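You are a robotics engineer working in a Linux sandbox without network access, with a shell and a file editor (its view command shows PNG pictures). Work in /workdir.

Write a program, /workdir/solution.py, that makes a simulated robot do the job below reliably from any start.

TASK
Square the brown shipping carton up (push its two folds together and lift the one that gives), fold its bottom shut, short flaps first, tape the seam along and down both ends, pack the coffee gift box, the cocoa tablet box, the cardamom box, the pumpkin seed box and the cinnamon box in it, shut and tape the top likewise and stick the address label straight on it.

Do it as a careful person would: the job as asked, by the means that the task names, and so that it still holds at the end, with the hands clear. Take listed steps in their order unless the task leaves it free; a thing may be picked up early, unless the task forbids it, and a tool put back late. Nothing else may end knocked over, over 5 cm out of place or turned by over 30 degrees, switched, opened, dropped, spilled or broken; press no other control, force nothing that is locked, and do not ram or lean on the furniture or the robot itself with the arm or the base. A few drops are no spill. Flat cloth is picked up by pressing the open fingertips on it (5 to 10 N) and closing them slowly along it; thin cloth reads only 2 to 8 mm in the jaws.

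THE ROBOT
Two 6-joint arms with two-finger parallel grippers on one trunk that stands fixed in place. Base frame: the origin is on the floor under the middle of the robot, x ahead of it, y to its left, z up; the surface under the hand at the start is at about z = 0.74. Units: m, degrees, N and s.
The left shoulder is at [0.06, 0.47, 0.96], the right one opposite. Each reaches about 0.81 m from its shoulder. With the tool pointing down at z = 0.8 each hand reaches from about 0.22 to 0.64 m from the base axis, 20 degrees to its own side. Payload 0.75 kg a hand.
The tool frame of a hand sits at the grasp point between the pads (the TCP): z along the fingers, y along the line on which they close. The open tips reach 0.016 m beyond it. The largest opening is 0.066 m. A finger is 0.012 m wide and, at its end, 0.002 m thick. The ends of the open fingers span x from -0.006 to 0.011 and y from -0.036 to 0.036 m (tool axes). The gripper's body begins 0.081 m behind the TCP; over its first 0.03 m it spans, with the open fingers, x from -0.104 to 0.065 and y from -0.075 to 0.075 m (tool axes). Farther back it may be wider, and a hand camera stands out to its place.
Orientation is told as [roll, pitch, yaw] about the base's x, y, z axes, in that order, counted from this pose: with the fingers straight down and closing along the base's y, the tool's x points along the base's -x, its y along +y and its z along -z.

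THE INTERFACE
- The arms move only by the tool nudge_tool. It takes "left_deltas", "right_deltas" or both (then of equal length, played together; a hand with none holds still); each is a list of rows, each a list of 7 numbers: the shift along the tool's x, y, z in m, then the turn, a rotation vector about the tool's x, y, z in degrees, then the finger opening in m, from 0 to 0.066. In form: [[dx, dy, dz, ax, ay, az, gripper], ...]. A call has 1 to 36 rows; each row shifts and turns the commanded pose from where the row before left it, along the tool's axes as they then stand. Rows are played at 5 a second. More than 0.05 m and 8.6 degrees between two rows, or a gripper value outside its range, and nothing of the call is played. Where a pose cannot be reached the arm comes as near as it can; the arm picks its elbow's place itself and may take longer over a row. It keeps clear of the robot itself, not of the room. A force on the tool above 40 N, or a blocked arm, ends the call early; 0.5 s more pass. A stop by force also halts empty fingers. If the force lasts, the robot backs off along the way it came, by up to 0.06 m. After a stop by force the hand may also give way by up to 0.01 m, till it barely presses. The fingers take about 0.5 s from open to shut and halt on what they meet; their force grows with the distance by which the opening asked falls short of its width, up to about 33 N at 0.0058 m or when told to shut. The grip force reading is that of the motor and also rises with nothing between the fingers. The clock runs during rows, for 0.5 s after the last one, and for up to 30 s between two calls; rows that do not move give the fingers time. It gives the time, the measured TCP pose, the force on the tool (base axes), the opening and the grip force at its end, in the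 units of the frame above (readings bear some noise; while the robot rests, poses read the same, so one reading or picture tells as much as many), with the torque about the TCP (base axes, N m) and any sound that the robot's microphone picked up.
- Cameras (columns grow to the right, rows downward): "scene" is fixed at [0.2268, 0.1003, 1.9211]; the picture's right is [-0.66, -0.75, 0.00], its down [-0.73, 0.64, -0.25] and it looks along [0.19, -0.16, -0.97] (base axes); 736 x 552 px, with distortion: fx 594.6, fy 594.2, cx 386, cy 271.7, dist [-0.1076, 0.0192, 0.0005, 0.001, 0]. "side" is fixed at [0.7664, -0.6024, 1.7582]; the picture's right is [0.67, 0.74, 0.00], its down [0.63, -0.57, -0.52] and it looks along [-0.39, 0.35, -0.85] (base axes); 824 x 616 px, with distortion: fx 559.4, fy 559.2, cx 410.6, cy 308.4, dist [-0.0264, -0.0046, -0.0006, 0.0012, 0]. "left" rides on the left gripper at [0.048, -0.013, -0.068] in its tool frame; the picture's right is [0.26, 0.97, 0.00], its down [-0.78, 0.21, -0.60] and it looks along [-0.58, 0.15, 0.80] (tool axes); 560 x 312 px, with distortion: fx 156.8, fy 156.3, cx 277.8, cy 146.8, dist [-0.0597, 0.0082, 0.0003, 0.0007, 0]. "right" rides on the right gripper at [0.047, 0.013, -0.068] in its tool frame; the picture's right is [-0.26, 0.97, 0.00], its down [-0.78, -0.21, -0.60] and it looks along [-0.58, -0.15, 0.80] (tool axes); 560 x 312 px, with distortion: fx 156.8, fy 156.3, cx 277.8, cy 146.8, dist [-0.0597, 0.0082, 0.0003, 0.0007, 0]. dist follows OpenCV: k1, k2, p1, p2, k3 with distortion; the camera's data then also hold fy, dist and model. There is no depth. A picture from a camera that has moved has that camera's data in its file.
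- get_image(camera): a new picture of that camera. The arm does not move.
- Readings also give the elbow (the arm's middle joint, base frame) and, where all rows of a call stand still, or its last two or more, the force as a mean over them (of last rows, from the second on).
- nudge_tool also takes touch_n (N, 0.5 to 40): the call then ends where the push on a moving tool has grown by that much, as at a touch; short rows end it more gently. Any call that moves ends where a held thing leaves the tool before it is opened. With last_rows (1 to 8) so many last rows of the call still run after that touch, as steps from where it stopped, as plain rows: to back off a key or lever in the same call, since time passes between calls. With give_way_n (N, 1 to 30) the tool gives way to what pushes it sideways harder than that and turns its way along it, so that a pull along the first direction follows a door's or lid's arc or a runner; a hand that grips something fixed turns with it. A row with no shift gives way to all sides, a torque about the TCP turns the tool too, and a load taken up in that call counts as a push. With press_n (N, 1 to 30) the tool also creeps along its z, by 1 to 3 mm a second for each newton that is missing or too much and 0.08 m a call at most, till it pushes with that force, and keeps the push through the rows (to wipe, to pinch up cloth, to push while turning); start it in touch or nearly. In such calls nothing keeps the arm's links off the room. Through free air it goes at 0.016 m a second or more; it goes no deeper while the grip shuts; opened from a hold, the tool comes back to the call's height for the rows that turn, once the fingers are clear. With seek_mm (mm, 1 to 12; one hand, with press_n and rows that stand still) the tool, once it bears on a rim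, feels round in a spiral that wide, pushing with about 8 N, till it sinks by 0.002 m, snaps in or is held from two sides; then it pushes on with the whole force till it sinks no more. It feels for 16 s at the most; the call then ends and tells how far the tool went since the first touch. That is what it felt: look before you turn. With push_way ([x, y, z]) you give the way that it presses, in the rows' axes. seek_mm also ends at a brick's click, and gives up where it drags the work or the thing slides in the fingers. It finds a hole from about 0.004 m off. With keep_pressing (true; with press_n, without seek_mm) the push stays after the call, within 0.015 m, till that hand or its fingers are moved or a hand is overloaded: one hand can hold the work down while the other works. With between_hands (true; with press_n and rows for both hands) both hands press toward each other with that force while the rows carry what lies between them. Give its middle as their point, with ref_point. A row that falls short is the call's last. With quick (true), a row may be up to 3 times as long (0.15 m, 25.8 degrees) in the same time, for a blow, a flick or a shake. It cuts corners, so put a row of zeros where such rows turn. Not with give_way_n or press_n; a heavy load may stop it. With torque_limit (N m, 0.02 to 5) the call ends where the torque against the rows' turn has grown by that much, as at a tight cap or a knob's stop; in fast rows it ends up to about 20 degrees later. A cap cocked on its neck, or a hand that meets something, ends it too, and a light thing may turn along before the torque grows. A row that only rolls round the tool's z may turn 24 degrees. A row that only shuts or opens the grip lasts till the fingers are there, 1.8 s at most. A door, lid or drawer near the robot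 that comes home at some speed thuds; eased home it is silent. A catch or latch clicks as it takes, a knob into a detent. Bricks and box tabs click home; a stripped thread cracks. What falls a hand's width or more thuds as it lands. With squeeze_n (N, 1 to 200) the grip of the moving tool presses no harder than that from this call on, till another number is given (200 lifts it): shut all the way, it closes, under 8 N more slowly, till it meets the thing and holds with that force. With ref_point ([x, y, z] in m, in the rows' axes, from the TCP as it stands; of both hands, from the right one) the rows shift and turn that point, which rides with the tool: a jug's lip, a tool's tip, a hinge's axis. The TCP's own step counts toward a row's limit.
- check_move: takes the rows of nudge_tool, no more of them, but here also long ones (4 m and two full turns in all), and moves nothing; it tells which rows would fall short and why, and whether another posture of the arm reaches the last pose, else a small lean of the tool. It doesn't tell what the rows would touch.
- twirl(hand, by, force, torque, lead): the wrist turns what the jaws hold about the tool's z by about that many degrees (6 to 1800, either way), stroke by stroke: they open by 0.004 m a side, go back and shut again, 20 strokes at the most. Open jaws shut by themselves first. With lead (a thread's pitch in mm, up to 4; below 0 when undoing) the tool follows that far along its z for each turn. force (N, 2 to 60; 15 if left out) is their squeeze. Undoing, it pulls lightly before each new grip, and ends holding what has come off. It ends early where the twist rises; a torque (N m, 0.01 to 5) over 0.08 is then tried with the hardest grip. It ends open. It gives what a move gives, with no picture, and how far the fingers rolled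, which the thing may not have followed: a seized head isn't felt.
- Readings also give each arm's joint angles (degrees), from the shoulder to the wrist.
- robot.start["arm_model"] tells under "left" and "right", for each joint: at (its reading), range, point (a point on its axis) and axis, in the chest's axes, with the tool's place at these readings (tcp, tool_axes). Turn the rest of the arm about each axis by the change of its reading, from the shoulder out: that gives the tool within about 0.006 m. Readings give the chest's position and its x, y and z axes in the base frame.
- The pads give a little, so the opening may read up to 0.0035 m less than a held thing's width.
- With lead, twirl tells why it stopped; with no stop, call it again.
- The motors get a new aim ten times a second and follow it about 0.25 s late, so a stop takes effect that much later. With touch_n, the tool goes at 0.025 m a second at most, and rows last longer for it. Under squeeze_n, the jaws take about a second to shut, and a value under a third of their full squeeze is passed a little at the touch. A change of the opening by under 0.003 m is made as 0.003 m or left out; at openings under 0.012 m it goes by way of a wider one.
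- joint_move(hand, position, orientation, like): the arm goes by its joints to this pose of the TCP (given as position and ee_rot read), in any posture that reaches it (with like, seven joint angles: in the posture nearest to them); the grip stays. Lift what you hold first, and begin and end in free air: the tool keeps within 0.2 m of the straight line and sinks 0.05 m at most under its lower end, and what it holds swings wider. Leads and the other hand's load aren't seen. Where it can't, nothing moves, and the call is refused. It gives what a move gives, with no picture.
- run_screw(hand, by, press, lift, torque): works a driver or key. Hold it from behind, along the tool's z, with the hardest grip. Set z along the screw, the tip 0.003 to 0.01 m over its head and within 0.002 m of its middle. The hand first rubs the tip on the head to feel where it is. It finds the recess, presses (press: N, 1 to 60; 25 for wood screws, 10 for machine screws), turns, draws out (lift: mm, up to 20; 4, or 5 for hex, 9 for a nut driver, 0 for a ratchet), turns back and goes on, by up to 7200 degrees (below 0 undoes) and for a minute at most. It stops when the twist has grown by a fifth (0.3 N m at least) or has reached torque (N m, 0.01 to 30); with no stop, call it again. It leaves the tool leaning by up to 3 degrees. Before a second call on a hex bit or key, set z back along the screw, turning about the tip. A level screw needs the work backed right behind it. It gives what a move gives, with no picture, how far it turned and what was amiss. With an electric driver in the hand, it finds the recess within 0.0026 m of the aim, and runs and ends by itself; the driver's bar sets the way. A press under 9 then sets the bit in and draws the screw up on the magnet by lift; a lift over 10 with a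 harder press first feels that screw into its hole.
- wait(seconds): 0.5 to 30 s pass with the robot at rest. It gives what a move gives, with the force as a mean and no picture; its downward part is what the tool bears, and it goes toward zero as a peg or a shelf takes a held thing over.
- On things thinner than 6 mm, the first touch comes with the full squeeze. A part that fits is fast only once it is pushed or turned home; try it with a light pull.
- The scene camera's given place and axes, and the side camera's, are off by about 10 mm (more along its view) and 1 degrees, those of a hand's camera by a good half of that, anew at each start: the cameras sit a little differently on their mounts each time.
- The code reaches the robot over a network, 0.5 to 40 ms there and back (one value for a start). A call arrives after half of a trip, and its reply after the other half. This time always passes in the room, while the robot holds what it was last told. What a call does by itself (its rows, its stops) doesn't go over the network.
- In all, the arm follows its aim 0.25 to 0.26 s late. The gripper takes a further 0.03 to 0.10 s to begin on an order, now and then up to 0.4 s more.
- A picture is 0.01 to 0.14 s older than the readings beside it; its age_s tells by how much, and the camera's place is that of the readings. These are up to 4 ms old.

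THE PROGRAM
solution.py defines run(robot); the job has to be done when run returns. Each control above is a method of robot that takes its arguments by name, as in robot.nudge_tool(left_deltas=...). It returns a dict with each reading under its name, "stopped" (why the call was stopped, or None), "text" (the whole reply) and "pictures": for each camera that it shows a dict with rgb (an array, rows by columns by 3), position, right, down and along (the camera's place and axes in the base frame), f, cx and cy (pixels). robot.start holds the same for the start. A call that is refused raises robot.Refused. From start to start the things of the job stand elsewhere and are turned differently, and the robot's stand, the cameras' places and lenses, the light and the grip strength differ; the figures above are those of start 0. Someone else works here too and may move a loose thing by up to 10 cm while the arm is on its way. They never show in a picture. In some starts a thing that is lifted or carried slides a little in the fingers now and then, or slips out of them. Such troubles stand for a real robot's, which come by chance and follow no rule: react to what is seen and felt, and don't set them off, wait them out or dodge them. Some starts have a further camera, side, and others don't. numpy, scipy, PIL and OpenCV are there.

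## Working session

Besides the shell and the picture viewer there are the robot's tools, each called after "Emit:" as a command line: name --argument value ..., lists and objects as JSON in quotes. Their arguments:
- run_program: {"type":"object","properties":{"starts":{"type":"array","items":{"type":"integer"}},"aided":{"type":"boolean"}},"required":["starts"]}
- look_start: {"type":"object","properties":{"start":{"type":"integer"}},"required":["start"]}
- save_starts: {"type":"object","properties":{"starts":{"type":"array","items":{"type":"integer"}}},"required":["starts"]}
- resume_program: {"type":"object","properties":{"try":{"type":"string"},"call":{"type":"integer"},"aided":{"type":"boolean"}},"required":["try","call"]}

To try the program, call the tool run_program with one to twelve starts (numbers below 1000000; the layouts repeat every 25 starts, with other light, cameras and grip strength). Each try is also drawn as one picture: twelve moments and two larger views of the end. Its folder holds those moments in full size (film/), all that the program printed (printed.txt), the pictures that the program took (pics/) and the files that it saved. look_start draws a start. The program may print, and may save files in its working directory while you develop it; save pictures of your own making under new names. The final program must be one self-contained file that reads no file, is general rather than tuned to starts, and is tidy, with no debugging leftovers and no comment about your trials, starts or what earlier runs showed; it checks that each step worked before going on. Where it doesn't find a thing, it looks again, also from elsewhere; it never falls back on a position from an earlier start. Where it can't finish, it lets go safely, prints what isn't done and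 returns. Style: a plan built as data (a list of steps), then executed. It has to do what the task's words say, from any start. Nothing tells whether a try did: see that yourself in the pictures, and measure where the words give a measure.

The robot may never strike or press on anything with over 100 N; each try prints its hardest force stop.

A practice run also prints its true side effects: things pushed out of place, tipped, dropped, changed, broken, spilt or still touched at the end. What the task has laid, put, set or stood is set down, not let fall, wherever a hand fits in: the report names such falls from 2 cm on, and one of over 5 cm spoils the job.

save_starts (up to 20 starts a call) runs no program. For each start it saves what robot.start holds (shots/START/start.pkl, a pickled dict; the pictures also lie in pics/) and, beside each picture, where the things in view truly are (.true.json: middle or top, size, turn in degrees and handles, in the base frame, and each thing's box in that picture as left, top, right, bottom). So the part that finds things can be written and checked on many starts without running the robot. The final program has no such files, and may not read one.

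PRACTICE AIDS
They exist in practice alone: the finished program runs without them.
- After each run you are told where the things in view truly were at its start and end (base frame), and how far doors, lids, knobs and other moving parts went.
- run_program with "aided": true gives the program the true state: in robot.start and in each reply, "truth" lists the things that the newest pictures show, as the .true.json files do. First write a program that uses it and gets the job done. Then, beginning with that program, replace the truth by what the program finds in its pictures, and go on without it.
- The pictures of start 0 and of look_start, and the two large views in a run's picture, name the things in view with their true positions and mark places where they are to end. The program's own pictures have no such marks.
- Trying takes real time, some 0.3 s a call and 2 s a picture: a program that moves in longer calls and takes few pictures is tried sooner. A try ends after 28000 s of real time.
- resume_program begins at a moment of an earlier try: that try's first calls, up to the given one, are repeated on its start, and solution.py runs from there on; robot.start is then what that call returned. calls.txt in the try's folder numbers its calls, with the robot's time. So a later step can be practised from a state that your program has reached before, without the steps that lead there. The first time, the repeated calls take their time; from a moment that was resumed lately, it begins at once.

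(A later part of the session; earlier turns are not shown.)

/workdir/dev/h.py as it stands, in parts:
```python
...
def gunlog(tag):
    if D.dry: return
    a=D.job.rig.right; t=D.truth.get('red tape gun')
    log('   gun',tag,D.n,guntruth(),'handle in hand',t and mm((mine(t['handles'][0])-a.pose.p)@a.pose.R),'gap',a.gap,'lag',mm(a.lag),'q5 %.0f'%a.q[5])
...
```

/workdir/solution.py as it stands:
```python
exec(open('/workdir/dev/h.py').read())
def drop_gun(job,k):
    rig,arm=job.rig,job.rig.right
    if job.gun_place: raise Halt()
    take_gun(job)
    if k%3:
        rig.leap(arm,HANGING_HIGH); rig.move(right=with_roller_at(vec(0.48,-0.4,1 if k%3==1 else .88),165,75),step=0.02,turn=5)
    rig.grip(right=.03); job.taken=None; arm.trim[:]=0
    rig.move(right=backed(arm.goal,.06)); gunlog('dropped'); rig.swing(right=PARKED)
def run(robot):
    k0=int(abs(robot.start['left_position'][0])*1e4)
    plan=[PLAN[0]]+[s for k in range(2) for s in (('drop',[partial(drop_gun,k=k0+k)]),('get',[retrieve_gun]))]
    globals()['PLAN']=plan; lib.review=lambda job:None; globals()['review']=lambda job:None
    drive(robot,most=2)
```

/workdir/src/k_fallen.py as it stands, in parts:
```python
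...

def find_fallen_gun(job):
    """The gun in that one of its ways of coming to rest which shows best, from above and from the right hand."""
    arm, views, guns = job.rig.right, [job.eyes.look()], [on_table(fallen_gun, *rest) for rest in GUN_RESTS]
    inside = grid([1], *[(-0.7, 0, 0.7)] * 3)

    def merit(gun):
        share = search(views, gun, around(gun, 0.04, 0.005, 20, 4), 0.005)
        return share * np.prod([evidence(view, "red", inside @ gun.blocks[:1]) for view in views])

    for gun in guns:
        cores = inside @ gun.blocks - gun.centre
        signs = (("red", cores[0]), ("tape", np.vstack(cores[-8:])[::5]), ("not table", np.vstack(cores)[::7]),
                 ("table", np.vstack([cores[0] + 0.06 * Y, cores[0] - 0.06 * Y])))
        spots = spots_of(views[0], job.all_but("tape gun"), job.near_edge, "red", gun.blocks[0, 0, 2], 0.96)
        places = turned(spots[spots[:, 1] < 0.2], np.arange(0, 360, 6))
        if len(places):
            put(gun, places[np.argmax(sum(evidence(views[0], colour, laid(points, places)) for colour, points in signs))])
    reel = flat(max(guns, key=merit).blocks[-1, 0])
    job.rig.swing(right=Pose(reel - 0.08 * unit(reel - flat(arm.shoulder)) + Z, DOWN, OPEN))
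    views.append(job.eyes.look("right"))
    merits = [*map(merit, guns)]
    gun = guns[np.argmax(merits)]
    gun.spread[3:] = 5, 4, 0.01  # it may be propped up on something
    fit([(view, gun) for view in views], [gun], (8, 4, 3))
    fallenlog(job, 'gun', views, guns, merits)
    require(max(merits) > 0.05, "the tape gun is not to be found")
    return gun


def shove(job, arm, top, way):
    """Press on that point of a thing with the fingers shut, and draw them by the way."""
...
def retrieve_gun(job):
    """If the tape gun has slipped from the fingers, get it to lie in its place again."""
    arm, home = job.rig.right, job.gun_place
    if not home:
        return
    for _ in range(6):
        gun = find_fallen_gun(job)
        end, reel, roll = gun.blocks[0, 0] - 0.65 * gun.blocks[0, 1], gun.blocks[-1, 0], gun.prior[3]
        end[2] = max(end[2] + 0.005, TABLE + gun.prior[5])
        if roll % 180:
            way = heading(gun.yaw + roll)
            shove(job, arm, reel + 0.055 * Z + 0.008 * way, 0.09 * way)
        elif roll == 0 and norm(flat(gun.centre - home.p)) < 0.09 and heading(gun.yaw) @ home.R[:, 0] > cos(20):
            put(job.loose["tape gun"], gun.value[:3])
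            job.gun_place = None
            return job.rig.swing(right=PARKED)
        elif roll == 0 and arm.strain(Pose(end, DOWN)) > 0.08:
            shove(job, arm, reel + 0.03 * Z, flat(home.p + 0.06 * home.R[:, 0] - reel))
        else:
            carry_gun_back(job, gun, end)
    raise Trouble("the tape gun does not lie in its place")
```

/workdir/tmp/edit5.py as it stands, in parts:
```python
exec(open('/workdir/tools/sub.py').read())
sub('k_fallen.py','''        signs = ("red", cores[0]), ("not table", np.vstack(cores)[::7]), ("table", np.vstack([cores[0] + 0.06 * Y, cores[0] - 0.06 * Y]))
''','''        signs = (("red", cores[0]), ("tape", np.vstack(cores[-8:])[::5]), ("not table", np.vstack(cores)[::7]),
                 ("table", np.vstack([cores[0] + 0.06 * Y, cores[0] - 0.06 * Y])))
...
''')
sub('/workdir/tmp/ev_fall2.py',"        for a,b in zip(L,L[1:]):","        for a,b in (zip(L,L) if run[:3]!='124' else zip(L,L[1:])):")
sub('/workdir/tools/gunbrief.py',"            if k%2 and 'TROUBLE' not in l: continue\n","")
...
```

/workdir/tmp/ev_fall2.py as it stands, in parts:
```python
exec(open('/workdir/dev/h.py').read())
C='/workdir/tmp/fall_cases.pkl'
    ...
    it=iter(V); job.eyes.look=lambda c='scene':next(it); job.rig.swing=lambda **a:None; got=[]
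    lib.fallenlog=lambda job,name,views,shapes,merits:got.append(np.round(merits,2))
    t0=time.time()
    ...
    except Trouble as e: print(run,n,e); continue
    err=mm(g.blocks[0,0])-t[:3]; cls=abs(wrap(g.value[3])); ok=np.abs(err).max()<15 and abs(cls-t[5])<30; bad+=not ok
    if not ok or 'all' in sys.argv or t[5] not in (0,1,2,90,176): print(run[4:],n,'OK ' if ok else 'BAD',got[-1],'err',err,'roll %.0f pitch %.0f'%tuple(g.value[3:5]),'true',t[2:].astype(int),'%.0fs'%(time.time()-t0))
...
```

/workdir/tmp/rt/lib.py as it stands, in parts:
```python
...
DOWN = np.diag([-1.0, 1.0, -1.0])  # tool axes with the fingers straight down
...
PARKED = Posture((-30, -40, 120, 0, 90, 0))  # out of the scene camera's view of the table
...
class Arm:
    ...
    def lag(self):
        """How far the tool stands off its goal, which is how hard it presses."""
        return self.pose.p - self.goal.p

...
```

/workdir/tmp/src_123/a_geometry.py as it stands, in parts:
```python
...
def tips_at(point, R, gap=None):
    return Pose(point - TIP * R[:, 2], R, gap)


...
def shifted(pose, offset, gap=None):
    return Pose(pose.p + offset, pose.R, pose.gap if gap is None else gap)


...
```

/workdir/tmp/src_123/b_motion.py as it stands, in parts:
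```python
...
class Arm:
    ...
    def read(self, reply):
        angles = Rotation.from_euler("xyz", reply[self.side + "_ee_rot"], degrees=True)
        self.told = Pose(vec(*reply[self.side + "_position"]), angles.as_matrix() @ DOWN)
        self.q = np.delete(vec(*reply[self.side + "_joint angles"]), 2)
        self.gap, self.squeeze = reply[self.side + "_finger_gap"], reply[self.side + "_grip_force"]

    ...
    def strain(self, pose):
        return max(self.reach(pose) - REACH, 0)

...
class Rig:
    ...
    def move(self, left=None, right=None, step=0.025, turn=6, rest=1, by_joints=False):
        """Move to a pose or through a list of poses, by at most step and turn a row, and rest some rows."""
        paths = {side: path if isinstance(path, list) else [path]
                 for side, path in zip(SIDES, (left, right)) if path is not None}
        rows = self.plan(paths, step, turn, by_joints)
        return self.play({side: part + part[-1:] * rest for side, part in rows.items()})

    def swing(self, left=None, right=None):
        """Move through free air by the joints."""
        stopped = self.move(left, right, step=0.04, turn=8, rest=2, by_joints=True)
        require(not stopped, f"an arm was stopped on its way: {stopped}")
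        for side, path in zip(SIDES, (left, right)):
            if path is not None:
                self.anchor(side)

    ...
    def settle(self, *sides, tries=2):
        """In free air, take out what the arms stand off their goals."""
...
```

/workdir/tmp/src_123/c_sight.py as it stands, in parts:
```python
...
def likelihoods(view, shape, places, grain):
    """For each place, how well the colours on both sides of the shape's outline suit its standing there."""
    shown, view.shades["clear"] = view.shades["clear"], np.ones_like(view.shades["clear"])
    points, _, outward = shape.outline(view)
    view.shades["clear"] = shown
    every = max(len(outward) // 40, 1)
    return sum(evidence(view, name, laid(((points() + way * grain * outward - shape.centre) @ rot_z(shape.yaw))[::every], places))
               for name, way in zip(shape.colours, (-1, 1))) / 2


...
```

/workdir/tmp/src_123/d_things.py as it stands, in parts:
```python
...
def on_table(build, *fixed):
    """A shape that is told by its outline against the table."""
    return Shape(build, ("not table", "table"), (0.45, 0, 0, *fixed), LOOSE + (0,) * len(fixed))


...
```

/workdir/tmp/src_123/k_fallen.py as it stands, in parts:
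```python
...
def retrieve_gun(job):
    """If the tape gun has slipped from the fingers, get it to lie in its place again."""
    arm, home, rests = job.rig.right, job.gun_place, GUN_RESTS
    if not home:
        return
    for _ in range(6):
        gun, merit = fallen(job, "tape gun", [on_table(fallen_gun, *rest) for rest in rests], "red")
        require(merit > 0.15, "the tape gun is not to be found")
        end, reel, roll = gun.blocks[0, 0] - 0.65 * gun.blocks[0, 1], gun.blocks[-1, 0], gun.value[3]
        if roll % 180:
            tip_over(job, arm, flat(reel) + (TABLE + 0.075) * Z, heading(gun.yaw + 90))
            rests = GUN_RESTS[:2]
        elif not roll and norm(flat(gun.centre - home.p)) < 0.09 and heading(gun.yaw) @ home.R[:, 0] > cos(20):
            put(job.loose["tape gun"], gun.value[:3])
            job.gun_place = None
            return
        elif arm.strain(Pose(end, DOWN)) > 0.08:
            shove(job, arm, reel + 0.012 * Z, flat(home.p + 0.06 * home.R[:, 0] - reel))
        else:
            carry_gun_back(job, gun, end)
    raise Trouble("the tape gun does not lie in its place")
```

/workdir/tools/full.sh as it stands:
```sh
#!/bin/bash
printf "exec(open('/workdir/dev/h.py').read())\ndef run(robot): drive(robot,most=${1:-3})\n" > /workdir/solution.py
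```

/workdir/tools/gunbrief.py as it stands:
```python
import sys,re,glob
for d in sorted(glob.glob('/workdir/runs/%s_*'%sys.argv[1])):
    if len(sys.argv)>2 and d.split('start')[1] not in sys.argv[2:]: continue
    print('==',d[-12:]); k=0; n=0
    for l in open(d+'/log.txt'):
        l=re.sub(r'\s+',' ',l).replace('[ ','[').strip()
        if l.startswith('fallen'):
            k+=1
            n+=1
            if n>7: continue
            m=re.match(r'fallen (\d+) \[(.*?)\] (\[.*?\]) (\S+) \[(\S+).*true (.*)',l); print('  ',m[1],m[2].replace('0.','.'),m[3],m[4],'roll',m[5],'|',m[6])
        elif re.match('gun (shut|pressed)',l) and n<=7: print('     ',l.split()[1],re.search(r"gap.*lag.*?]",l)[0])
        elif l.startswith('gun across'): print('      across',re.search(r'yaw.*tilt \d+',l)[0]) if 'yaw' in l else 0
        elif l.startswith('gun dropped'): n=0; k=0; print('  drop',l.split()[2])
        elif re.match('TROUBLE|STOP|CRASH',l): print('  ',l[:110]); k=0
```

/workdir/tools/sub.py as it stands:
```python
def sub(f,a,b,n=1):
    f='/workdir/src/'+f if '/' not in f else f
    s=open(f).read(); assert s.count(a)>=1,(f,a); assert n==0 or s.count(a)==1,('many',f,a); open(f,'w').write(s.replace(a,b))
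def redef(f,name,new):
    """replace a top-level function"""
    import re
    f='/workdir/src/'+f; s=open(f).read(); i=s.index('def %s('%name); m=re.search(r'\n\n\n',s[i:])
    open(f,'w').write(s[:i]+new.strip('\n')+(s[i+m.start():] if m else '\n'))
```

```bash
cd /workdir && cat > tmp/edit6.py <<'EOF'
exec(open('/workdir/tools/sub.py').read())
sub('c_sight.py','''    every = max(len(outward) // 40, 1)
''','''    if not len(outward):
        return np.zeros(len(places))
    every = max(len(outward) // 40, 1)
''')
sub('k_fallen.py','''        signs = (("red", cores[0]), ("tape", np.vstack(cores[-8:])[::5]), ("not table", np.vstack(cores)[::7]),
                 ("table", np.vstack([cores[0] + 0.06 * Y, cores[0] - 0.06 * Y])))
''','''        signs = ("red", cores[0]), ("not table", np.vstack(cores)[::7]), ("table", np.vstack([cores[0] + 0.06 * Y, cores[0] - 0.06 * Y]))
''')
sub('k_fallen.py',"[on_table(fallen_gun, *rest) for rest in GUN_RESTS]","[on_table(fallen_gun, *rest) for rest in 2 * GUN_RESTS]")
sub('k_fallen.py',"    for gun in guns:\n","    for gun, yaw in zip(guns, np.repeat((0, 180), len(GUN_RESTS))):\n")
sub('k_fallen.py',"np.arange(0, 360, 6))","yaw + np.arange(-90, 90, 6))")
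sub('/workdir/dev/h.py',"np.round(merits,2)","np.round(np.reshape(merits,(-1,5)).max(0),2)")
sub('/workdir/tmp/ev_fall2.py',"np.round(merits,2)","np.round(np.reshape(merits,(-1,5)).max(0),2)")
sub('/workdir/tmp/ev_fall2.py',"np.abs(err).max()<15","np.abs(err).max()<18")
EOF
python tmp/edit6.py; timeout 570 python tmp/ev_fall2.py | cut -c1-130
```

```text
start5 74 OK  [0.29 0.05 0.09 0.08 0.06] err [-3.  4. -2.] roll -7 pitch 6 true [792 113  -8  10] 7s
start6 110 OK  [0.32 0.16 0.11 0.18 0.04] err [-1.  5. -1.] roll -1 pitch 10 true [790  38  -7   9] 5s
start7 89 OK  [0.08 0.2  0.1  0.18 0.  ] err [  8.   1. -10.] roll 183 pitch 0 true [ 768 -165    5  162] 5s
start10 106 BAD [0.05 0.18 0.03 0.24 0.01] err [3. 8. 0.] roll 263 pitch -22 true [ 761 -165    4  176] 4s
start2 52 BAD [0.03 0.07 0.1  0.13 0.  ] err [ 9. -7.  0.] roll 279 pitch -22 true [761 135   4 176] 6s
start2 86 BAD [0.06 0.04 0.08 0.03 0.03] err [ 26. -21. -21.] roll 89 pitch -5 true [769 -32   0   0] 6s
55 cases 3 bad
```

```bash
cd /workdir && cat > tmp/edit7.py <<'EOF'
exec(open('/workdir/tools/sub.py').read())
sub('k_fallen.py','def find_fallen_gun(job):','def find_fallen_gun(job, rests):')
sub('k_fallen.py','"""The gun in that one of its ways of coming to rest which','"""The gun in that one of the ways of coming to rest which')
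sub('k_fallen.py','2 * GUN_RESTS]','2 * rests]'); sub('k_fallen.py','len(GUN_RESTS)','len(rests)')
redef('k_fallen.py','shove','''def shove(job, top, way):
    """Press on that point of a thing with the fingers shut, and draw them by the way; returns whether it was felt."""
    rig, pose = job.rig, tips_at(top - 0.02 * Z, DOWN, 0)
    rig.swing(right=[shifted(pose, 0.14 * Z), shifted(pose, 0.05 * Z)])
    rig.settle("right")
    rig.move(right=pose, step=0.008)
    gunlog('pressed')
    felt = rig.right.lag[2] > 0.006
    rig.move(right=[shifted(pose, way), shifted(pose, way + 0.12 * Z)], step=0.008)
    rig.swing(right=PARKED)
    return felt
''')
sub('k_fallen.py','''    arm, home = job.rig.right, job.gun_place
    if not home''','''    arm, home, rests = job.rig.right, job.gun_place, GUN_RESTS
    if not home''')
sub('k_fallen.py','gun = find_fallen_gun(job)','gun, rests = find_fallen_gun(job, rests), GUN_RESTS')
sub('k_fallen.py','''            shove(job, arm, reel + 0.055 * Z + 0.008 * way, 0.09 * way)''','''            if not shove(job, reel + 0.055 * Z + 0.008 * way, 0.09 * way):
                rests = GUN_RESTS[:2]''')
sub('k_fallen.py','shove(job, arm, reel + 0.03 * Z,','shove(job, reel + 0.028 * Z,')
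sub('/workdir/dev/h.py',"np.round(np.reshape(merits,(-1,5)).max(0),2)","np.round(np.reshape(merits,(2,-1)).max(0),2)")
sub('/workdir/tmp/ev_fall2.py',"find_fallen_gun(job)","find_fallen_gun(job,GUN_RESTS)")
EOF
python tmp/edit7.py; sed -n '/^def retrieve_gun/,$p' src/k_fallen.py
```

```text
def retrieve_gun(job):
    """If the tape gun has slipped from the fingers, get it to lie in its place again."""
    arm, home, rests = job.rig.right, job.gun_place, GUN_RESTS
    if not home:
        return
    for _ in range(6):
        gun, rests = find_fallen_gun(job, rests), GUN_RESTS
        end, reel, roll = gun.blocks[0, 0] - 0.65 * gun.blocks[0, 1], gun.blocks[-1, 0], gun.prior[3]
        end[2] = max(end[2] + 0.005, TABLE + gun.prior[5])
        if roll % 180:
            way = heading(gun.yaw + roll)
            if not shove(job, reel + 0.055 * Z + 0.008 * way, 0.09 * way):
                rests = GUN_RESTS[:2]
        elif roll == 0 and norm(flat(gun.centre - home.p)) < 0.09 and heading(gun.yaw) @ home.R[:, 0] > cos(20):
            put(job.loose["tape gun"], gun.value[:3])
            job.gun_place = None
            return job.rig.swing(right=PARKED)
        elif roll == 0 and arm.strain(Pose(end, DOWN)) > 0.08:
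            shove(job, reel + 0.028 * Z, flat(home.p + 0.06 * home.R[:, 0] - reel))
        else:
            carry_gun_back(job, gun, end)
    raise Trouble("the tape gun does not lie in its place")
```

Emit:
run_program --starts '[1,2,10,12,13,14]' --aided true

```text
start 1: the program ran to its end; ended at 417 s after 158 calls; force stops 0; side effects: none; picture: runs/126_start1/film.png
truly, at the start (base frame, m): brown shipping carton middle [0.441, 0.017, 0.742], turned -90.0 degrees; coffee gift box middle [0.525, 0.216, 0.76], turned -79.0 degrees; brown shipping carton inside top [0.396, 0.017, 0.828], turned -90.0 degrees; cocoa tablet box middle [0.59, 0.426, 0.758], turned 82.0 degrees; cardamom box middle [0.403, 0.319, 0.755], turned 40.0 degrees; pumpkin seed box middle [0.46, -0.545, 0.756], turned 85.0 degrees; cinnamon box middle [0.633, -0.53, 0.754], turned -90.0 degrees; address label middle [0.705, 0.259, 0.815], turned -93.0 degrees; brown shipping carton back bottom flap middle [0.346, -0.153, 0.752], turned to 0.0 degrees (shut 90.0, open 0.0); brown shipping carton left wall middle [0.441, 0.052, 0.749], turned to 2.0 degrees (shut 90.0, open 0.0); brown shipping carton right bottom flap middle [0.35, -0.188, 0.745], turned to -0.0 degrees (shut 90.0, open 0.0); brown shipping carton left bottom flap middle [0.351, 0.052, 0.749], turned to 0.0 degrees (shut 90.0, open 0.0); brown shipping carton back wall middle [0.44, -0.153, 0.752], turned to 178.0 degrees (shut 90.0, open 0.0); brown shipping carton left top flap middle [0.531, 0.051, 0.749], turned to 0.0 degrees (shut 90.0, open 0.0); brown shipping carton right wall middle [0.44, -0.189, 0.745], turned to 2.0 degrees (shut 90.0, open 0.0); brown shipping carton front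 bottom flap middle [0.347, 0.017, 0.742], turned to 0.0 degrees (shut 90.0, open 0.0)
truly, at the end (base frame, m): coffee gift box middle [0.525, 0.216, 0.76], turned -79.0 degrees; brown shipping carton inside top [0.396, 0.017, 0.828], turned -90.0 degrees; cocoa tablet box middle [0.59, 0.426, 0.758], turned 82.0 degrees; cardamom box middle [0.403, 0.319, 0.755], turned 40.0 degrees; pumpkin seed box middle [0.459, -0.546, 0.756], turned 85.0 degrees; cinnamon box middle [0.622, -0.537, 0.754], turned -92.0 degrees; address label middle [0.705, 0.259, 0.815], turned -93.0 degrees
truly, parts that move: brown shipping carton back bottom flap turns from 90 (shut) to 0 (open) degrees: 0 at the start, 0 to 0 on the way, 0 at the end; brown shipping carton left wall turns from 90 (shut) to 0 (open) degrees: 2 at the start, 2 to 2 on the way, 2 at the end; brown shipping carton right bottom flap turns from 90 (shut) to 0 (open) degrees: -0 at the start, -0 to -0 on the way, -0 at the end; brown shipping carton left bottom flap turns from 90 (shut) to 0 (open) degrees: 0 at the start, 0 to 0 on the way, 0 at the end; brown shipping carton back wall turns from 90 (shut) to 0 (open) degrees: 178 at the start, 178 to 178 on the way, 178 at the end; brown shipping carton left top flap turns from 90 (shut) to 0 (open) degrees: 0 at the start, 0 to 0 on the way, 0 at the end; brown shipping carton right wall turns from 90 (shut) to 0 (open) degrees: 2 at the start, 2 to 2 on the way, 2 at the end; brown shipping carton front bottom flap turns from 90 (shut) to 0 (open) degrees: 0 at the start, 0 to 0 on the way, 0 at the end
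Trouble: the tape gun does not lie in its place
Trouble: the tape gun does not lie in its place

start 2: the program ran to its end; ended at 438 s after 151 calls; force stops 0; side effects: none; picture: runs/126_start2/film.png
truly, at the start (base frame, m): brown shipping carton middle [0.366, 0.089, 0.742], turned -73.0 degrees; coffee gift box middle [0.315, 0.504, 0.76], turned -21.0 degrees; brown shipping carton inside top [0.324, 0.075, 0.828], turned -73.0 degrees; cocoa tablet box middle [0.334, 0.319, 0.758], turned 65.0 degrees; cardamom box middle [0.447, 0.506, 0.755], turned 154.0 degrees; pumpkin seed box middle [0.375, -0.475, 0.756], turned 9.0 degrees; cinnamon box middle [0.662, -0.408, 0.754], turned -152.0 degrees; address label middle [0.55, 0.378, 0.815], turned -71.0 degrees; brown shipping carton left wall middle [0.356, 0.122, 0.749], turned to 2.0 degrees (shut 90.0, open 0.0); brown shipping carton left top flap middle [0.442, 0.149, 0.749], turned to 0.0 degrees (shut 90.0, open 0.0); brown shipping carton left bottom flap middle [0.27, 0.095, 0.749], turned to 0.0 degrees (shut 90.0, open 0.0); brown shipping carton front top flap middle [0.456, 0.117, 0.742], turned to 0.0 degrees (shut 90.0, open 0.0); brown shipping carton front bottom flap middle [0.277, 0.06, 0.742], turned to 0.0 degrees (shut 90.0, open 0.0); label feeder middle [0.575, 0.387, 0.777], turned -71.0 degrees
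truly, at the end (base frame, m): coffee gift box middle [0.315, 0.504, 0.76], turned -21.0 degrees; brown shipping carton inside top [0.325, 0.072, 0.833], turned -73.0 degrees; cocoa tablet box middle [0.334, 0.319, 0.758], turned 65.0 degrees; cardamom box middle [0.447, 0.506, 0.755], turned 154.0 degrees; pumpkin seed box middle [0.375, -0.475, 0.756], turned 9.0 degrees; cinnamon box middle [0.782, -0.395, 0.754], turned 17.0 degrees; address label middle [0.55, 0.378, 0.815], turned -71.0 degrees
truly, parts that move: brown shipping carton left wall turns from 90 (shut) to 0 (open) degrees: 2 at the start, 2 to 2 on the way, 2 at the end; brown shipping carton left top flap turns from 90 (shut) to 0 (open) degrees: 0 at the start, 0 to 0 on the way, 0 at the end; brown shipping carton left bottom flap turns from 90 (shut) to 0 (open) degrees: 0 at the start, 0 to 0 on the way, 0 at the end; brown shipping carton front top flap turns from 90 (shut) to 0 (open) degrees: 0 at the start, 0 to 0 on the way, 0 at the end; brown shipping carton front bottom flap turns from 90 (shut) to 0 (open) degrees: 0 at the start, 0 to 0 on the way, 0 at the end; brown shipping carton back top flap turns from 90 (shut) to 0 (open) degrees: 0 at the start, 0 to 0 on the way, 0 at the end; brown shipping carton right top flap turns from 90 (shut) to 0 (open) degrees: -0 at the start, -0 to -0 on the way, 0 at the end; brown shipping carton back wall turns from 90 (shut) to 0 (open) degrees: 178 at the start, 178 to 178 on the way, 178 at the end

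start 10: the program ran to its end; ended at 351 s after 129 calls; force stops 0; side effects: none; picture: runs/126_start10/film.png
truly, at the start (base frame, m): coffee gift box middle [0.365, 0.181, 0.76], turned -94.0 degrees; brown shipping carton inside top [0.425, 0.015, 0.828], turned -90.0 degrees; cocoa tablet box middle [0.34, 0.333, 0.758], turned -121.0 degrees; cardamom box middle [0.456, 0.371, 0.755], turned -172.0 degrees; pumpkin seed box middle [0.327, -0.562, 0.756], turned -43.0 degrees; cinnamon box middle [0.535, -0.588, 0.754], turned 99.0 degrees; address label middle [0.58, 0.26, 0.815], turned -90.0 degrees; brown shipping carton back bottom flap middle [0.376, -0.155, 0.752], turned to 0.0 degrees (shut 90.0, open 0.0); brown shipping carton right bottom flap middle [0.38, -0.19, 0.745], turned to -0.0 degrees (shut 90.0, open 0.0); brown shipping carton back wall middle [0.47, -0.155, 0.752], turned to 178.0 degrees (shut 90.0, open 0.0); brown shipping carton left bottom flap middle [0.38, 0.05, 0.749], turned to 0.0 degrees (shut 90.0, open 0.0); brown shipping carton right wall middle [0.47, -0.19, 0.745], turned to 2.0 degrees (shut 90.0, open 0.0); brown shipping carton front bottom flap middle [0.376, 0.015, 0.742], turned to 0.0 degrees (shut 90.0, open 0.0); brown shipping carton left wall middle [0.47, 0.05, 0.749], turned to 2.0 degrees (shut 90.0, open 0.0); brown shipping carton back top flap middle [0.564, -0.155, 0.752], turned to 0.0 degrees (shut 90.0, open 0.0); brown shipping carton right top flap middle [0.56, -0.19, 0.745], turned to -0.0 degrees (shut 90.0, open 0.0)
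truly, at the end (base frame, m): coffee gift box middle [0.364, 0.182, 0.76], turned -93.0 degrees; brown shipping carton inside top [0.41, 0.039, 0.856], turned -89.0 degrees; cocoa tablet box middle [0.34, 0.333, 0.758], turned -121.0 degrees; cardamom box middle [0.456, 0.371, 0.755], turned -172.0 degrees; pumpkin seed box middle [0.327, -0.562, 0.756], turned -43.0 degrees; cinnamon box middle [0.536, -0.605, 0.754], turned 86.0 degrees; address label middle [0.58, 0.26, 0.815], turned -90.0 degrees
truly, parts that move: brown shipping carton back bottom flap turns from 90 (shut) to 0 (open) degrees: 0 at the start, -0.6 to 0 on the way, -0.6 at the end; brown shipping carton right bottom flap turns from 90 (shut) to 0 (open) degrees: -0 at the start, -0 to 0.9 on the way, 0.9 at the end; brown shipping carton back wall turns from 90 (shut) to 0 (open) degrees: 178 at the start, 177.9 to 178 on the way, 177.9 at the end; brown shipping carton left bottom flap turns from 90 (shut) to 0 (open) degrees: 0 at the start, 0 to 0 on the way, 0 at the end; brown shipping carton right wall turns from 90 (shut) to 0 (open) degrees: 2 at the start, 2 to 2.1 on the way, 2.1 at the end; brown shipping carton front bottom flap turns from 90 (shut) to 0 (open) degrees: 0 at the start, -0.3 to 0 on the way, -0.3 at the end; brown shipping carton left wall turns from 90 (shut) to 0 (open) degrees: 2 at the start, 2 to 2 on the way, 2 at the end; brown shipping carton back top flap turns from 90 (shut) to 0 (open) degrees: 0 at the start, -0.9 to 0 on the way, -0.9 at the end

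start 12: the program ran to its end; ended at 393 s after 147 calls; force stops 0; side effects: none; picture: runs/126_start12/film.png
truly, at the start (base frame, m): coffee gift box middle [0.357, 0.344, 0.76], turned 16.0 degrees; brown shipping carton inside top [0.425, 0.165, 0.828], turned -90.0 degrees; cocoa tablet box middle [0.371, 0.611, 0.758], turned 53.0 degrees; cardamom box middle [0.412, 0.487, 0.755], turned -128.0 degrees; pumpkin seed box middle [0.323, -0.393, 0.756], turned -79.0 degrees; cinnamon box middle [0.589, -0.378, 0.754], turned -156.0 degrees; address label middle [0.58, 0.41, 0.815], turned -90.0 degrees; brown shipping carton back bottom flap middle [0.376, -0.005, 0.752], turned to 0.0 degrees (shut 90.0, open 0.0); brown shipping carton right bottom flap middle [0.38, -0.04, 0.745], turned to -0.0 degrees (shut 90.0, open 0.0); brown shipping carton back wall middle [0.47, -0.005, 0.752], turned to 178.0 degrees (shut 90.0, open 0.0); brown shipping carton right wall middle [0.47, -0.04, 0.745], turned to 2.0 degrees (shut 90.0, open 0.0); brown shipping carton front bottom flap middle [0.376, 0.165, 0.742], turned to 0.0 degrees (shut 90.0, open 0.0); brown shipping carton back top flap middle [0.564, -0.005, 0.752], turned to 0.0 degrees (shut 90.0, open 0.0); brown shipping carton right top flap middle [0.56, -0.04, 0.745], turned to -0.0 degrees (shut 90.0, open 0.0); brown shipping carton left bottom flap middle [0.38, 0.2, 0.749], turned to 0.0 degrees (shut 90.0, open 0.0); red tape gun middle [0.479, -0.228, 0.769], turned 5.0 degrees
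truly, at the end (base frame, m): coffee gift box middle [0.357, 0.344, 0.76], turned 16.0 degrees; brown shipping carton inside top [0.425, 0.165, 0.828], turned -90.0 degrees; cocoa tablet box middle [0.371, 0.611, 0.758], turned 53.0 degrees; cardamom box middle [0.412, 0.487, 0.755], turned -128.0 degrees; pumpkin seed box middle [0.323, -0.393, 0.756], turned -79.0 degrees; cinnamon box middle [0.605, -0.2, 0.754], turned -114.0 degrees; address label middle [0.58, 0.41, 0.815], turned -90.0 degrees
truly, parts that move: brown shipping carton back bottom flap turns from 90 (shut) to 0 (open) degrees: 0 at the start, 0 to 0 on the way, 0 at the end; brown shipping carton right bottom flap turns from 90 (shut) to 0 (open) degrees: -0 at the start, -0 to -0 on the way, -0 at the end; brown shipping carton back wall turns from 90 (shut) to 0 (open) degrees: 178 at the start, 178 to 178 on the way, 178 at the end; brown shipping carton right wall turns from 90 (shut) to 0 (open) degrees: 2 at the start, 2 to 2 on the way, 2 at the end; brown shipping carton front bottom flap turns from 90 (shut) to 0 (open) degrees: 0 at the start, 0 to 0 on the way, 0 at the end; brown shipping carton back top flap turns from 90 (shut) to 0 (open) degrees: 0 at the start, 0 to 0 on the way, 0 at the end; brown shipping carton right top flap turns from 90 (shut) to 0 (open) degrees: -0 at the start, -0 to -0 on the way, -0 at the end; brown shipping carton left bottom flap turns from 90 (shut) to 0 (open) degrees: 0 at the start, 0 to 0 on the way, 0 at the end
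/workdir/runs/126_start12/lib.py:281: RuntimeWarning: invalid value encountered in arccos
  lean = np.degrees(np.arccos(fingers @ unit(ray)) - most)
  r = _umath_linalg.det(a, signature=signature)
Trouble: SVD did not converge

start 13: the program ran to its end; ended at 377 s after 134 calls; force stops 0; side effects: none; picture: runs/126_start13/film.png
truly, at the start (base frame, m): coffee gift box middle [0.339, 0.268, 0.76], turned 8.0 degrees; brown shipping carton inside top [0.388, -0.015, 0.828], turned -109.0 degrees; cocoa tablet box middle [0.626, 0.339, 0.758], turned -89.0 degrees; cardamom box middle [0.311, 0.385, 0.755], turned -66.0 degrees; pumpkin seed box middle [0.418, -0.528, 0.756], turned -98.0 degrees; cinnamon box middle [0.363, -0.645, 0.754], turned -11.0 degrees; address label middle [0.499, 0.223, 0.815], turned -98.0 degrees; brown shipping carton back bottom flap middle [0.286, -0.16, 0.752], turned to 0.0 degrees (shut 90.0, open 0.0); brown shipping carton left bottom flap middle [0.356, 0.033, 0.749], turned to 0.0 degrees (shut 90.0, open 0.0); brown shipping carton back wall middle [0.375, -0.19, 0.752], turned to 178.0 degrees (shut 90.0, open 0.0); brown shipping carton front bottom flap middle [0.341, 0.001, 0.742], turned to 0.0 degrees (shut 90.0, open 0.0); brown shipping carton right wall middle [0.364, -0.224, 0.745], turned to 2.0 degrees (shut 90.0, open 0.0); brown shipping carton left wall middle [0.441, 0.004, 0.749], turned to 2.0 degrees (shut 90.0, open 0.0); brown shipping carton back top flap middle [0.464, -0.221, 0.752], turned to 0.0 degrees (shut 90.0, open 0.0); brown shipping carton right top flap middle [0.449, -0.253, 0.745], turned to -0.0 degrees (shut 90.0, open 0.0); label feeder middle [0.525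, 0.219, 0.777], turned -98.0 degrees
truly, at the end (base frame, m): coffee gift box middle [0.339, 0.268, 0.76], turned 8.0 degrees; brown shipping carton inside top [0.377, 0.001, 0.828], turned -117.0 degrees; cocoa tablet box middle [0.626, 0.339, 0.758], turned -89.0 degrees; cardamom box middle [0.311, 0.385, 0.755], turned -66.0 degrees; pumpkin seed box middle [0.418, -0.528, 0.756], turned -98.0 degrees; cinnamon box middle [0.363, -0.645, 0.754], turned -11.0 degrees; address label middle [0.499, 0.223, 0.815], turned -98.0 degrees
truly, parts that move: brown shipping carton back bottom flap turns from 90 (shut) to 0 (open) degrees: 0 at the start, 0 to 0.4 on the way, 0.4 at the end; brown shipping carton left bottom flap turns from 90 (shut) to 0 (open) degrees: 0 at the start, 0 to 0 on the way, 0 at the end; brown shipping carton back wall turns from 90 (shut) to 0 (open) degrees: 178 at the start, 178 to 178 on the way, 178 at the end; brown shipping carton front bottom flap turns from 90 (shut) to 0 (open) degrees: 0 at the start, 0 to 0 on the way, 0 at the end; brown shipping carton right wall turns from 90 (shut) to 0 (open) degrees: 2 at the start, 2 to 2 on the way, 2 at the end; brown shipping carton left wall turns from 90 (shut) to 0 (open) degrees: 2 at the start, 2 to 2 on the way, 2 at the end; brown shipping carton back top flap turns from 90 (shut) to 0 (open) degrees: 0 at the start, 0 to 0.5 on the way, 0.5 at the end; brown shipping carton right top flap turns from 90 (shut) to 0 (open) degrees: -0 at the start, -0.1 to -0 on the way, -0.1 at the end

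start 14: the program ran to its end; ended at 379 s after 137 calls; force stops 0; side effects: enc cinnamon on the floor; picture: runs/126_start14/film.png
truly, at the start (base frame, m): coffee gift box middle [0.348, 0.309, 0.76], turned -66.0 degrees; brown shipping carton inside top [0.425, 0.065, 0.828], turned -90.0 degrees; cocoa tablet box middle [0.344, 0.411, 0.758], turned 107.0 degrees; cardamom box middle [0.481, 0.485, 0.755], turned -56.0 degrees; pumpkin seed box middle [0.365, -0.539, 0.756], turned 101.0 degrees; cinnamon box middle [0.563, -0.525, 0.754], turned -74.0 degrees; address label middle [0.58, 0.31, 0.815], turned -90.0 degrees; brown shipping carton back bottom flap middle [0.376, -0.105, 0.752], turned to 0.0 degrees (shut 90.0, open 0.0); brown shipping carton right bottom flap middle [0.38, -0.14, 0.745], turned to -0.0 degrees (shut 90.0, open 0.0); brown shipping carton back wall middle [0.47, -0.105, 0.752], turned to 178.0 degrees (shut 90.0, open 0.0); brown shipping carton right wall middle [0.47, -0.14, 0.745], turned to 2.0 degrees (shut 90.0, open 0.0); brown shipping carton front bottom flap middle [0.376, 0.065, 0.742], turned to 0.0 degrees (shut 90.0, open 0.0); brown shipping carton left bottom flap middle [0.38, 0.1, 0.749], turned to 0.0 degrees (shut 90.0, open 0.0); brown shipping carton back top flap middle [0.564, -0.105, 0.752], turned to 0.0 degrees (shut 90.0, open 0.0); brown shipping carton left wall middle [0.47, 0.1, 0.749], turned to 2.0 degrees (shut 90.0, open 0.0); label feeder middle [0.606, 0.31, 0.777], turned -90.0 degrees
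truly, at the end (base frame, m): coffee gift box middle [0.348, 0.309, 0.76], turned -66.0 degrees; brown shipping carton inside top [0.419, 0.068, 0.828], turned -88.0 degrees; cocoa tablet box middle [0.344, 0.411, 0.758], turned 107.0 degrees; cardamom box middle [0.481, 0.485, 0.755], turned -56.0 degrees; pumpkin seed box middle [0.365, -0.539, 0.756], turned 101.0 degrees; cinnamon box middle [0.37, -1.155, 0.02], turned 143.0 degrees; address label middle [0.58, 0.31, 0.815], turned -90.0 degrees
truly, parts that move: brown shipping carton back bottom flap turns from 90 (shut) to 0 (open) degrees: 0 at the start, 0 to 0 on the way, 0 at the end; brown shipping carton right bottom flap turns from 90 (shut) to 0 (open) degrees: -0 at the start, -0 to 0.3 on the way, 0.3 at the end; brown shipping carton back wall turns from 90 (shut) to 0 (open) degrees: 178 at the start, 178 to 178 on the way, 178 at the end; brown shipping carton right wall turns from 90 (shut) to 0 (open) degrees: 2 at the start, 2 to 2 on the way, 2 at the end; brown shipping carton front bottom flap turns from 90 (shut) to 0 (open) degrees: 0 at the start, 0 to 0.2 on the way, 0.2 at the end; brown shipping carton left bottom flap turns from 90 (shut) to 0 (open) degrees: 0 at the start, 0 to 0 on the way, 0 at the end; brown shipping carton back top flap turns from 90 (shut) to 0 (open) degrees: 0 at the start, 0 to 0.4 on the way, 0.4 at the end; brown shipping carton left wall turns from 90 (shut) to 0 (open) degrees: 2 at the start, 2 to 2 on the way, 2 at the end
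Trouble: a wrist cannot follow its way
While letting go: the right arm cannot follow the way to [ 0.7  -0.58  1.03]
```

```bash
cd /workdir; python tools/gunbrief.py 126 | cut -c1-120
```

```text
== s/126_start1
  drop 51
   55 .41 .08 .24 .18 .  [755 -445] 123 roll 0.8069 | h [752 -440 769] yaw 132 pitch 0 tilt 0
      pressed gap 0.0 lag [10 1 33]
   64 .4 .02 .09 .2 .12 [673 -503] 131 roll -2.251 | h [673 -499 769] yaw 140 pitch 0 tilt 0
      pressed gap 0.0 lag [9 0 31]
   72 .4 .11 .1 .2 .12 [677 -502] 132 roll -4.8065 | h [676 -498 769] yaw 141 pitch 0 tilt 0
      pressed gap 0.0 lag [7 1 31]
   81 .46 .03 .13 .22 .15 [671 -502] 132 roll -2.8876 | h [670 -498 769] yaw 141 pitch 0 tilt 0
      pressed gap 0.0 lag [8 0 30]
   89 .44 .12 .14 .21 .14 [676 -502] 133 roll -1.4228 | h [676 -499 769] yaw 141 pitch 0 tilt 0
      pressed gap 0.0 lag [8 2 30]
   97 .4 .13 .12 .2 .15 [677 -503] 133 roll -3.0532 | h [676 -499 769] yaw 142 pitch 0 tilt 0
      pressed gap 0.0 lag [10 0 31]
   TROUBLE 103 retrieve_gun the tape gun does not lie in its place
   107 .43 .12 .13 .08 .14 [677 -500] 134 roll -4.0193 | h [677 -497 769] yaw 143 pitch 0 tilt 0
      pressed gap 0.0 lag [7 -1 30]
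   TROUBLE 157 retrieve_gun the tape gun does not lie in its place
== /126_start10
  drop 50
   54 .05 .03 .02 .06 .02 [542 -514] 114 roll 269.8082 | h [530 -525 761] yaw 100 pitch 4 tilt 176
      pressed gap 0.0 lag [-2 0 1]
   61 .04 .28 [530 -518] 109 roll 183.5488 | h [530 -525 761] yaw 100 pitch 4 tilt 176
      shut gap 0.0218 lag [-1 -2 -4]
      across yaw 15 pitch -61 tilt 63
   76 .44 .17 .13 .13 .01 [384 -393] -3 roll 4.6563 | h [382 -392 769] yaw 7 pitch 0 tilt 0
  drop 100
   104 .43 .12 .19 .3 .01 [716 -532] 101 roll 0.7947 | h [717 -538 769] yaw 110 pitch 0 tilt 0
      pressed gap 0.0 lag [4 -1 17]
   114 .4 .08 .05 .09 .01 [560 -518] 105 roll -1.3973 | h [561 -522 769] yaw 114 pitch 0 tilt 0
      shut gap 0.0217 lag [-3 -1 -3]
      across yaw 16 pitch -60 tilt 61
   128 .48 .17 .16 .12 .01 [381 -396] -3 roll 2.8458 | h [381 -394 769] yaw 7 pitch 0 tilt 0
== /126_start12
  drop 54
   58 .07 .05 .03 .08 .06 [682 -543] 160 roll 277.6366 | h [692 -546 769] yaw 178 pitch 0 tilt 0
      pressed gap 0.0 lag [-1 -1 7]
   67 .07 .04 .02 .08 .05 [682 -543] 160 roll 277.9161 | h [692 -546 769] yaw 178 pitch 0 tilt 0
      pressed gap 0.0 lag [0 -1 -1]
   76 .35 .03 [689 -546] 169 roll 0.5088 | h [692 -546 769] yaw 178 pitch 0 tilt 0
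      pressed gap 0.0 lag [7 -1 21]
   86 .51 .04 .23 .15 .01 [628 -249] 167 roll -0.6349 | h [631 -249 769] yaw 175 pitch 0 tilt 0
      shut gap 0.0227 lag [1 3 0]
      across yaw 26 pitch -63 tilt 65
   101 .35 .23 .24 .14 .04 [393 -264] -1 roll 13.2856 | h [391 -263 770] yaw 8 pitch 4 tilt 14
  drop 127
   131 .02 .12 .08 .12 .05 [781 -470] 213 roll 255.516 | h [792 -467 761] yaw -142 pitch 4 tilt 176
      pressed gap 0.0 lag [0 0 10]
   140 .02 .14 .09 .13 .07 [788 -468] 227 roll 180.4872 | h [792 -467 761] yaw -142 pitch 4 tilt 176
   CRASH 143 m_matrix(R).as_rotvec(degrees=True)
== /126_start13
  drop 53
   57 .46 .19 .15 .04 .02 [809 -370] 150 roll -2.5469 | h [807 -367 769] yaw 159 pitch 0 tilt 0
      pressed gap 0.0 lag [9 1 32]
   67 .36 .16 .16 .07 .  [633 -420] 146 roll 0.9986 | h [637 -421 769] yaw 156 pitch 0 tilt 0
      shut gap 0.023 lag [1 -3 2]
      across yaw 22 pitch -67 tilt 68
   83 .29 .08 .25 .12 .  [407 -369] -2 roll 3.8002 | h [408 -367 769] yaw 7 pitch 0 tilt 0
  drop 104
   108 .61 .24 .11 .21 .07 [726 -610] 84 roll -0.0171 | h [729 -614 769] yaw 94 pitch 0 tilt 0
      pressed gap 0.0 lag [5 -1 21]
   118 .47 .06 .2 .25 .02 [546 -506] 85 roll 1.2614 | h [547 -509 769] yaw 94 pitch 0 tilt 0
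      shut gap 0.0218 lag [3 -2 0]
      across yaw 22 pitch -67 tilt 68
   133 .29 .09 .27 .15 .01 [415 -369] -1 roll 3.0259 | h [415 -368 769] yaw 8 pitch 0 tilt 0
== /126_start14
  drop 54
   58 .49 .04 .02 .18 .04 [823 -253] 176 roll -0.2706 | h [827 -251 774] yaw -175 pitch -1 tilt 7
      pressed gap 0.0 lag [6 1 21]
   68 .52 .08 .14 .21 .02 [639 -310] 181 roll 7.0131 | h [636 -308 769] yaw -170 pitch 0 tilt 0
      shut gap 0.0226 lag [-1 0 -1]
      across yaw 27 pitch -62 tilt 64
   83 .42 .14 .08 .14 .01 [399 -345] 6 roll 8.6128 | h [397 -346 769] yaw 15 pitch 0 tilt 0
  drop 108
   112 .07 .19 .12 .15 .  [747 -591] 174 roll 179.7284 | h [745 -590 761] yaw 165 pitch 4 tilt 176
   TROUBLE 115 retrieve_gun a wrist cannot follow its way
   121 .07 .19 .1 .13 .  [710 -587] 174 roll 179.177 | h [708 -587 761] yaw 165 pitch 4 tilt 176
      shut gap 0.0222 lag [3 -3 11]
      across yaw 31 pitch -67 tilt 69
   136 .48 .09 .18 .06 .01 [415 -347] 6 roll 8.6075 | h [411 -348 769] yaw 15 pitch 0 tilt 0
== s/126_start2
  drop 51
   55 .02 .05 .1 .4 .01 [670 -526] 121 roll 270.7978 | h [674 -528 772] yaw 123 pitch 10 tilt 90
      pressed gap 0.0 lag [4 3 25]
   64 .21 .13 .11 .15 .02 [664 -534] 105 roll -6.4179 | h [667 -535 774] yaw 114 pitch 3 tilt 21
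      shut gap 0.0221 lag [1 -1 1]
      across yaw 29 pitch -66 tilt 68
   79 .17 .03 .14 .15 .01 [373 -280] 4 roll -0.2909 | h [339 -283 769] yaw 15 pitch 0 tilt 0
  drop 99
   103 .04 .05 .05 .29 .03 [684 -430] 175 roll 270.8267 | h [686 -424 772] yaw 178 pitch 10 tilt 90
      pressed gap 0.0 lag [6 2 23]
   111 .04 .29 .14 .17 .  [683 -365] -5 roll 176.434 | h [691 -364 769] yaw -174 pitch 0 tilt 0
      shut gap 0.0221 lag [2 -1 0]
      across yaw 17 pitch 6 tilt 6
   125 .17 .11 .17 .07 .02 [275 -292] 184 roll 93.1222 | h [256 -293 769] yaw 16 pitch 1 tilt 1
      pressed gap 0.0 lag [0 2 2]
   135 .24 .11 [257 -295] 7 roll 6.4913 | h [256 -293 769] yaw 16 pitch 1 tilt 1
      shut gap 0.0218 lag [1 0 -1]
      across yaw 37 pitch -69 tilt 72
   150 .27 .04 .18 .13 .03 [345 -282] 7 roll 9.5984 | h [342 -283 769] yaw 17 pitch 1 tilt 1
```

```bash
cd /workdir && cat > tmp/edit8.py <<'EOF'
exec(open('/workdir/tools/sub.py').read())
sub('k_fallen.py','elif roll == 0 and arm.strain(Pose(end, DOWN)) > 0.08:','elif arm.strain(Pose(end, DOWN)) > (0.14 if roll else 0.08):  # upside down, it slides badly')
EOF
python tmp/edit8.py; cp -r src tmp/src_127; tools/full.sh 4; cat solution.py
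```

```text
exec(open('/workdir/dev/h.py').read())
def run(robot): drive(robot,most=4)
```

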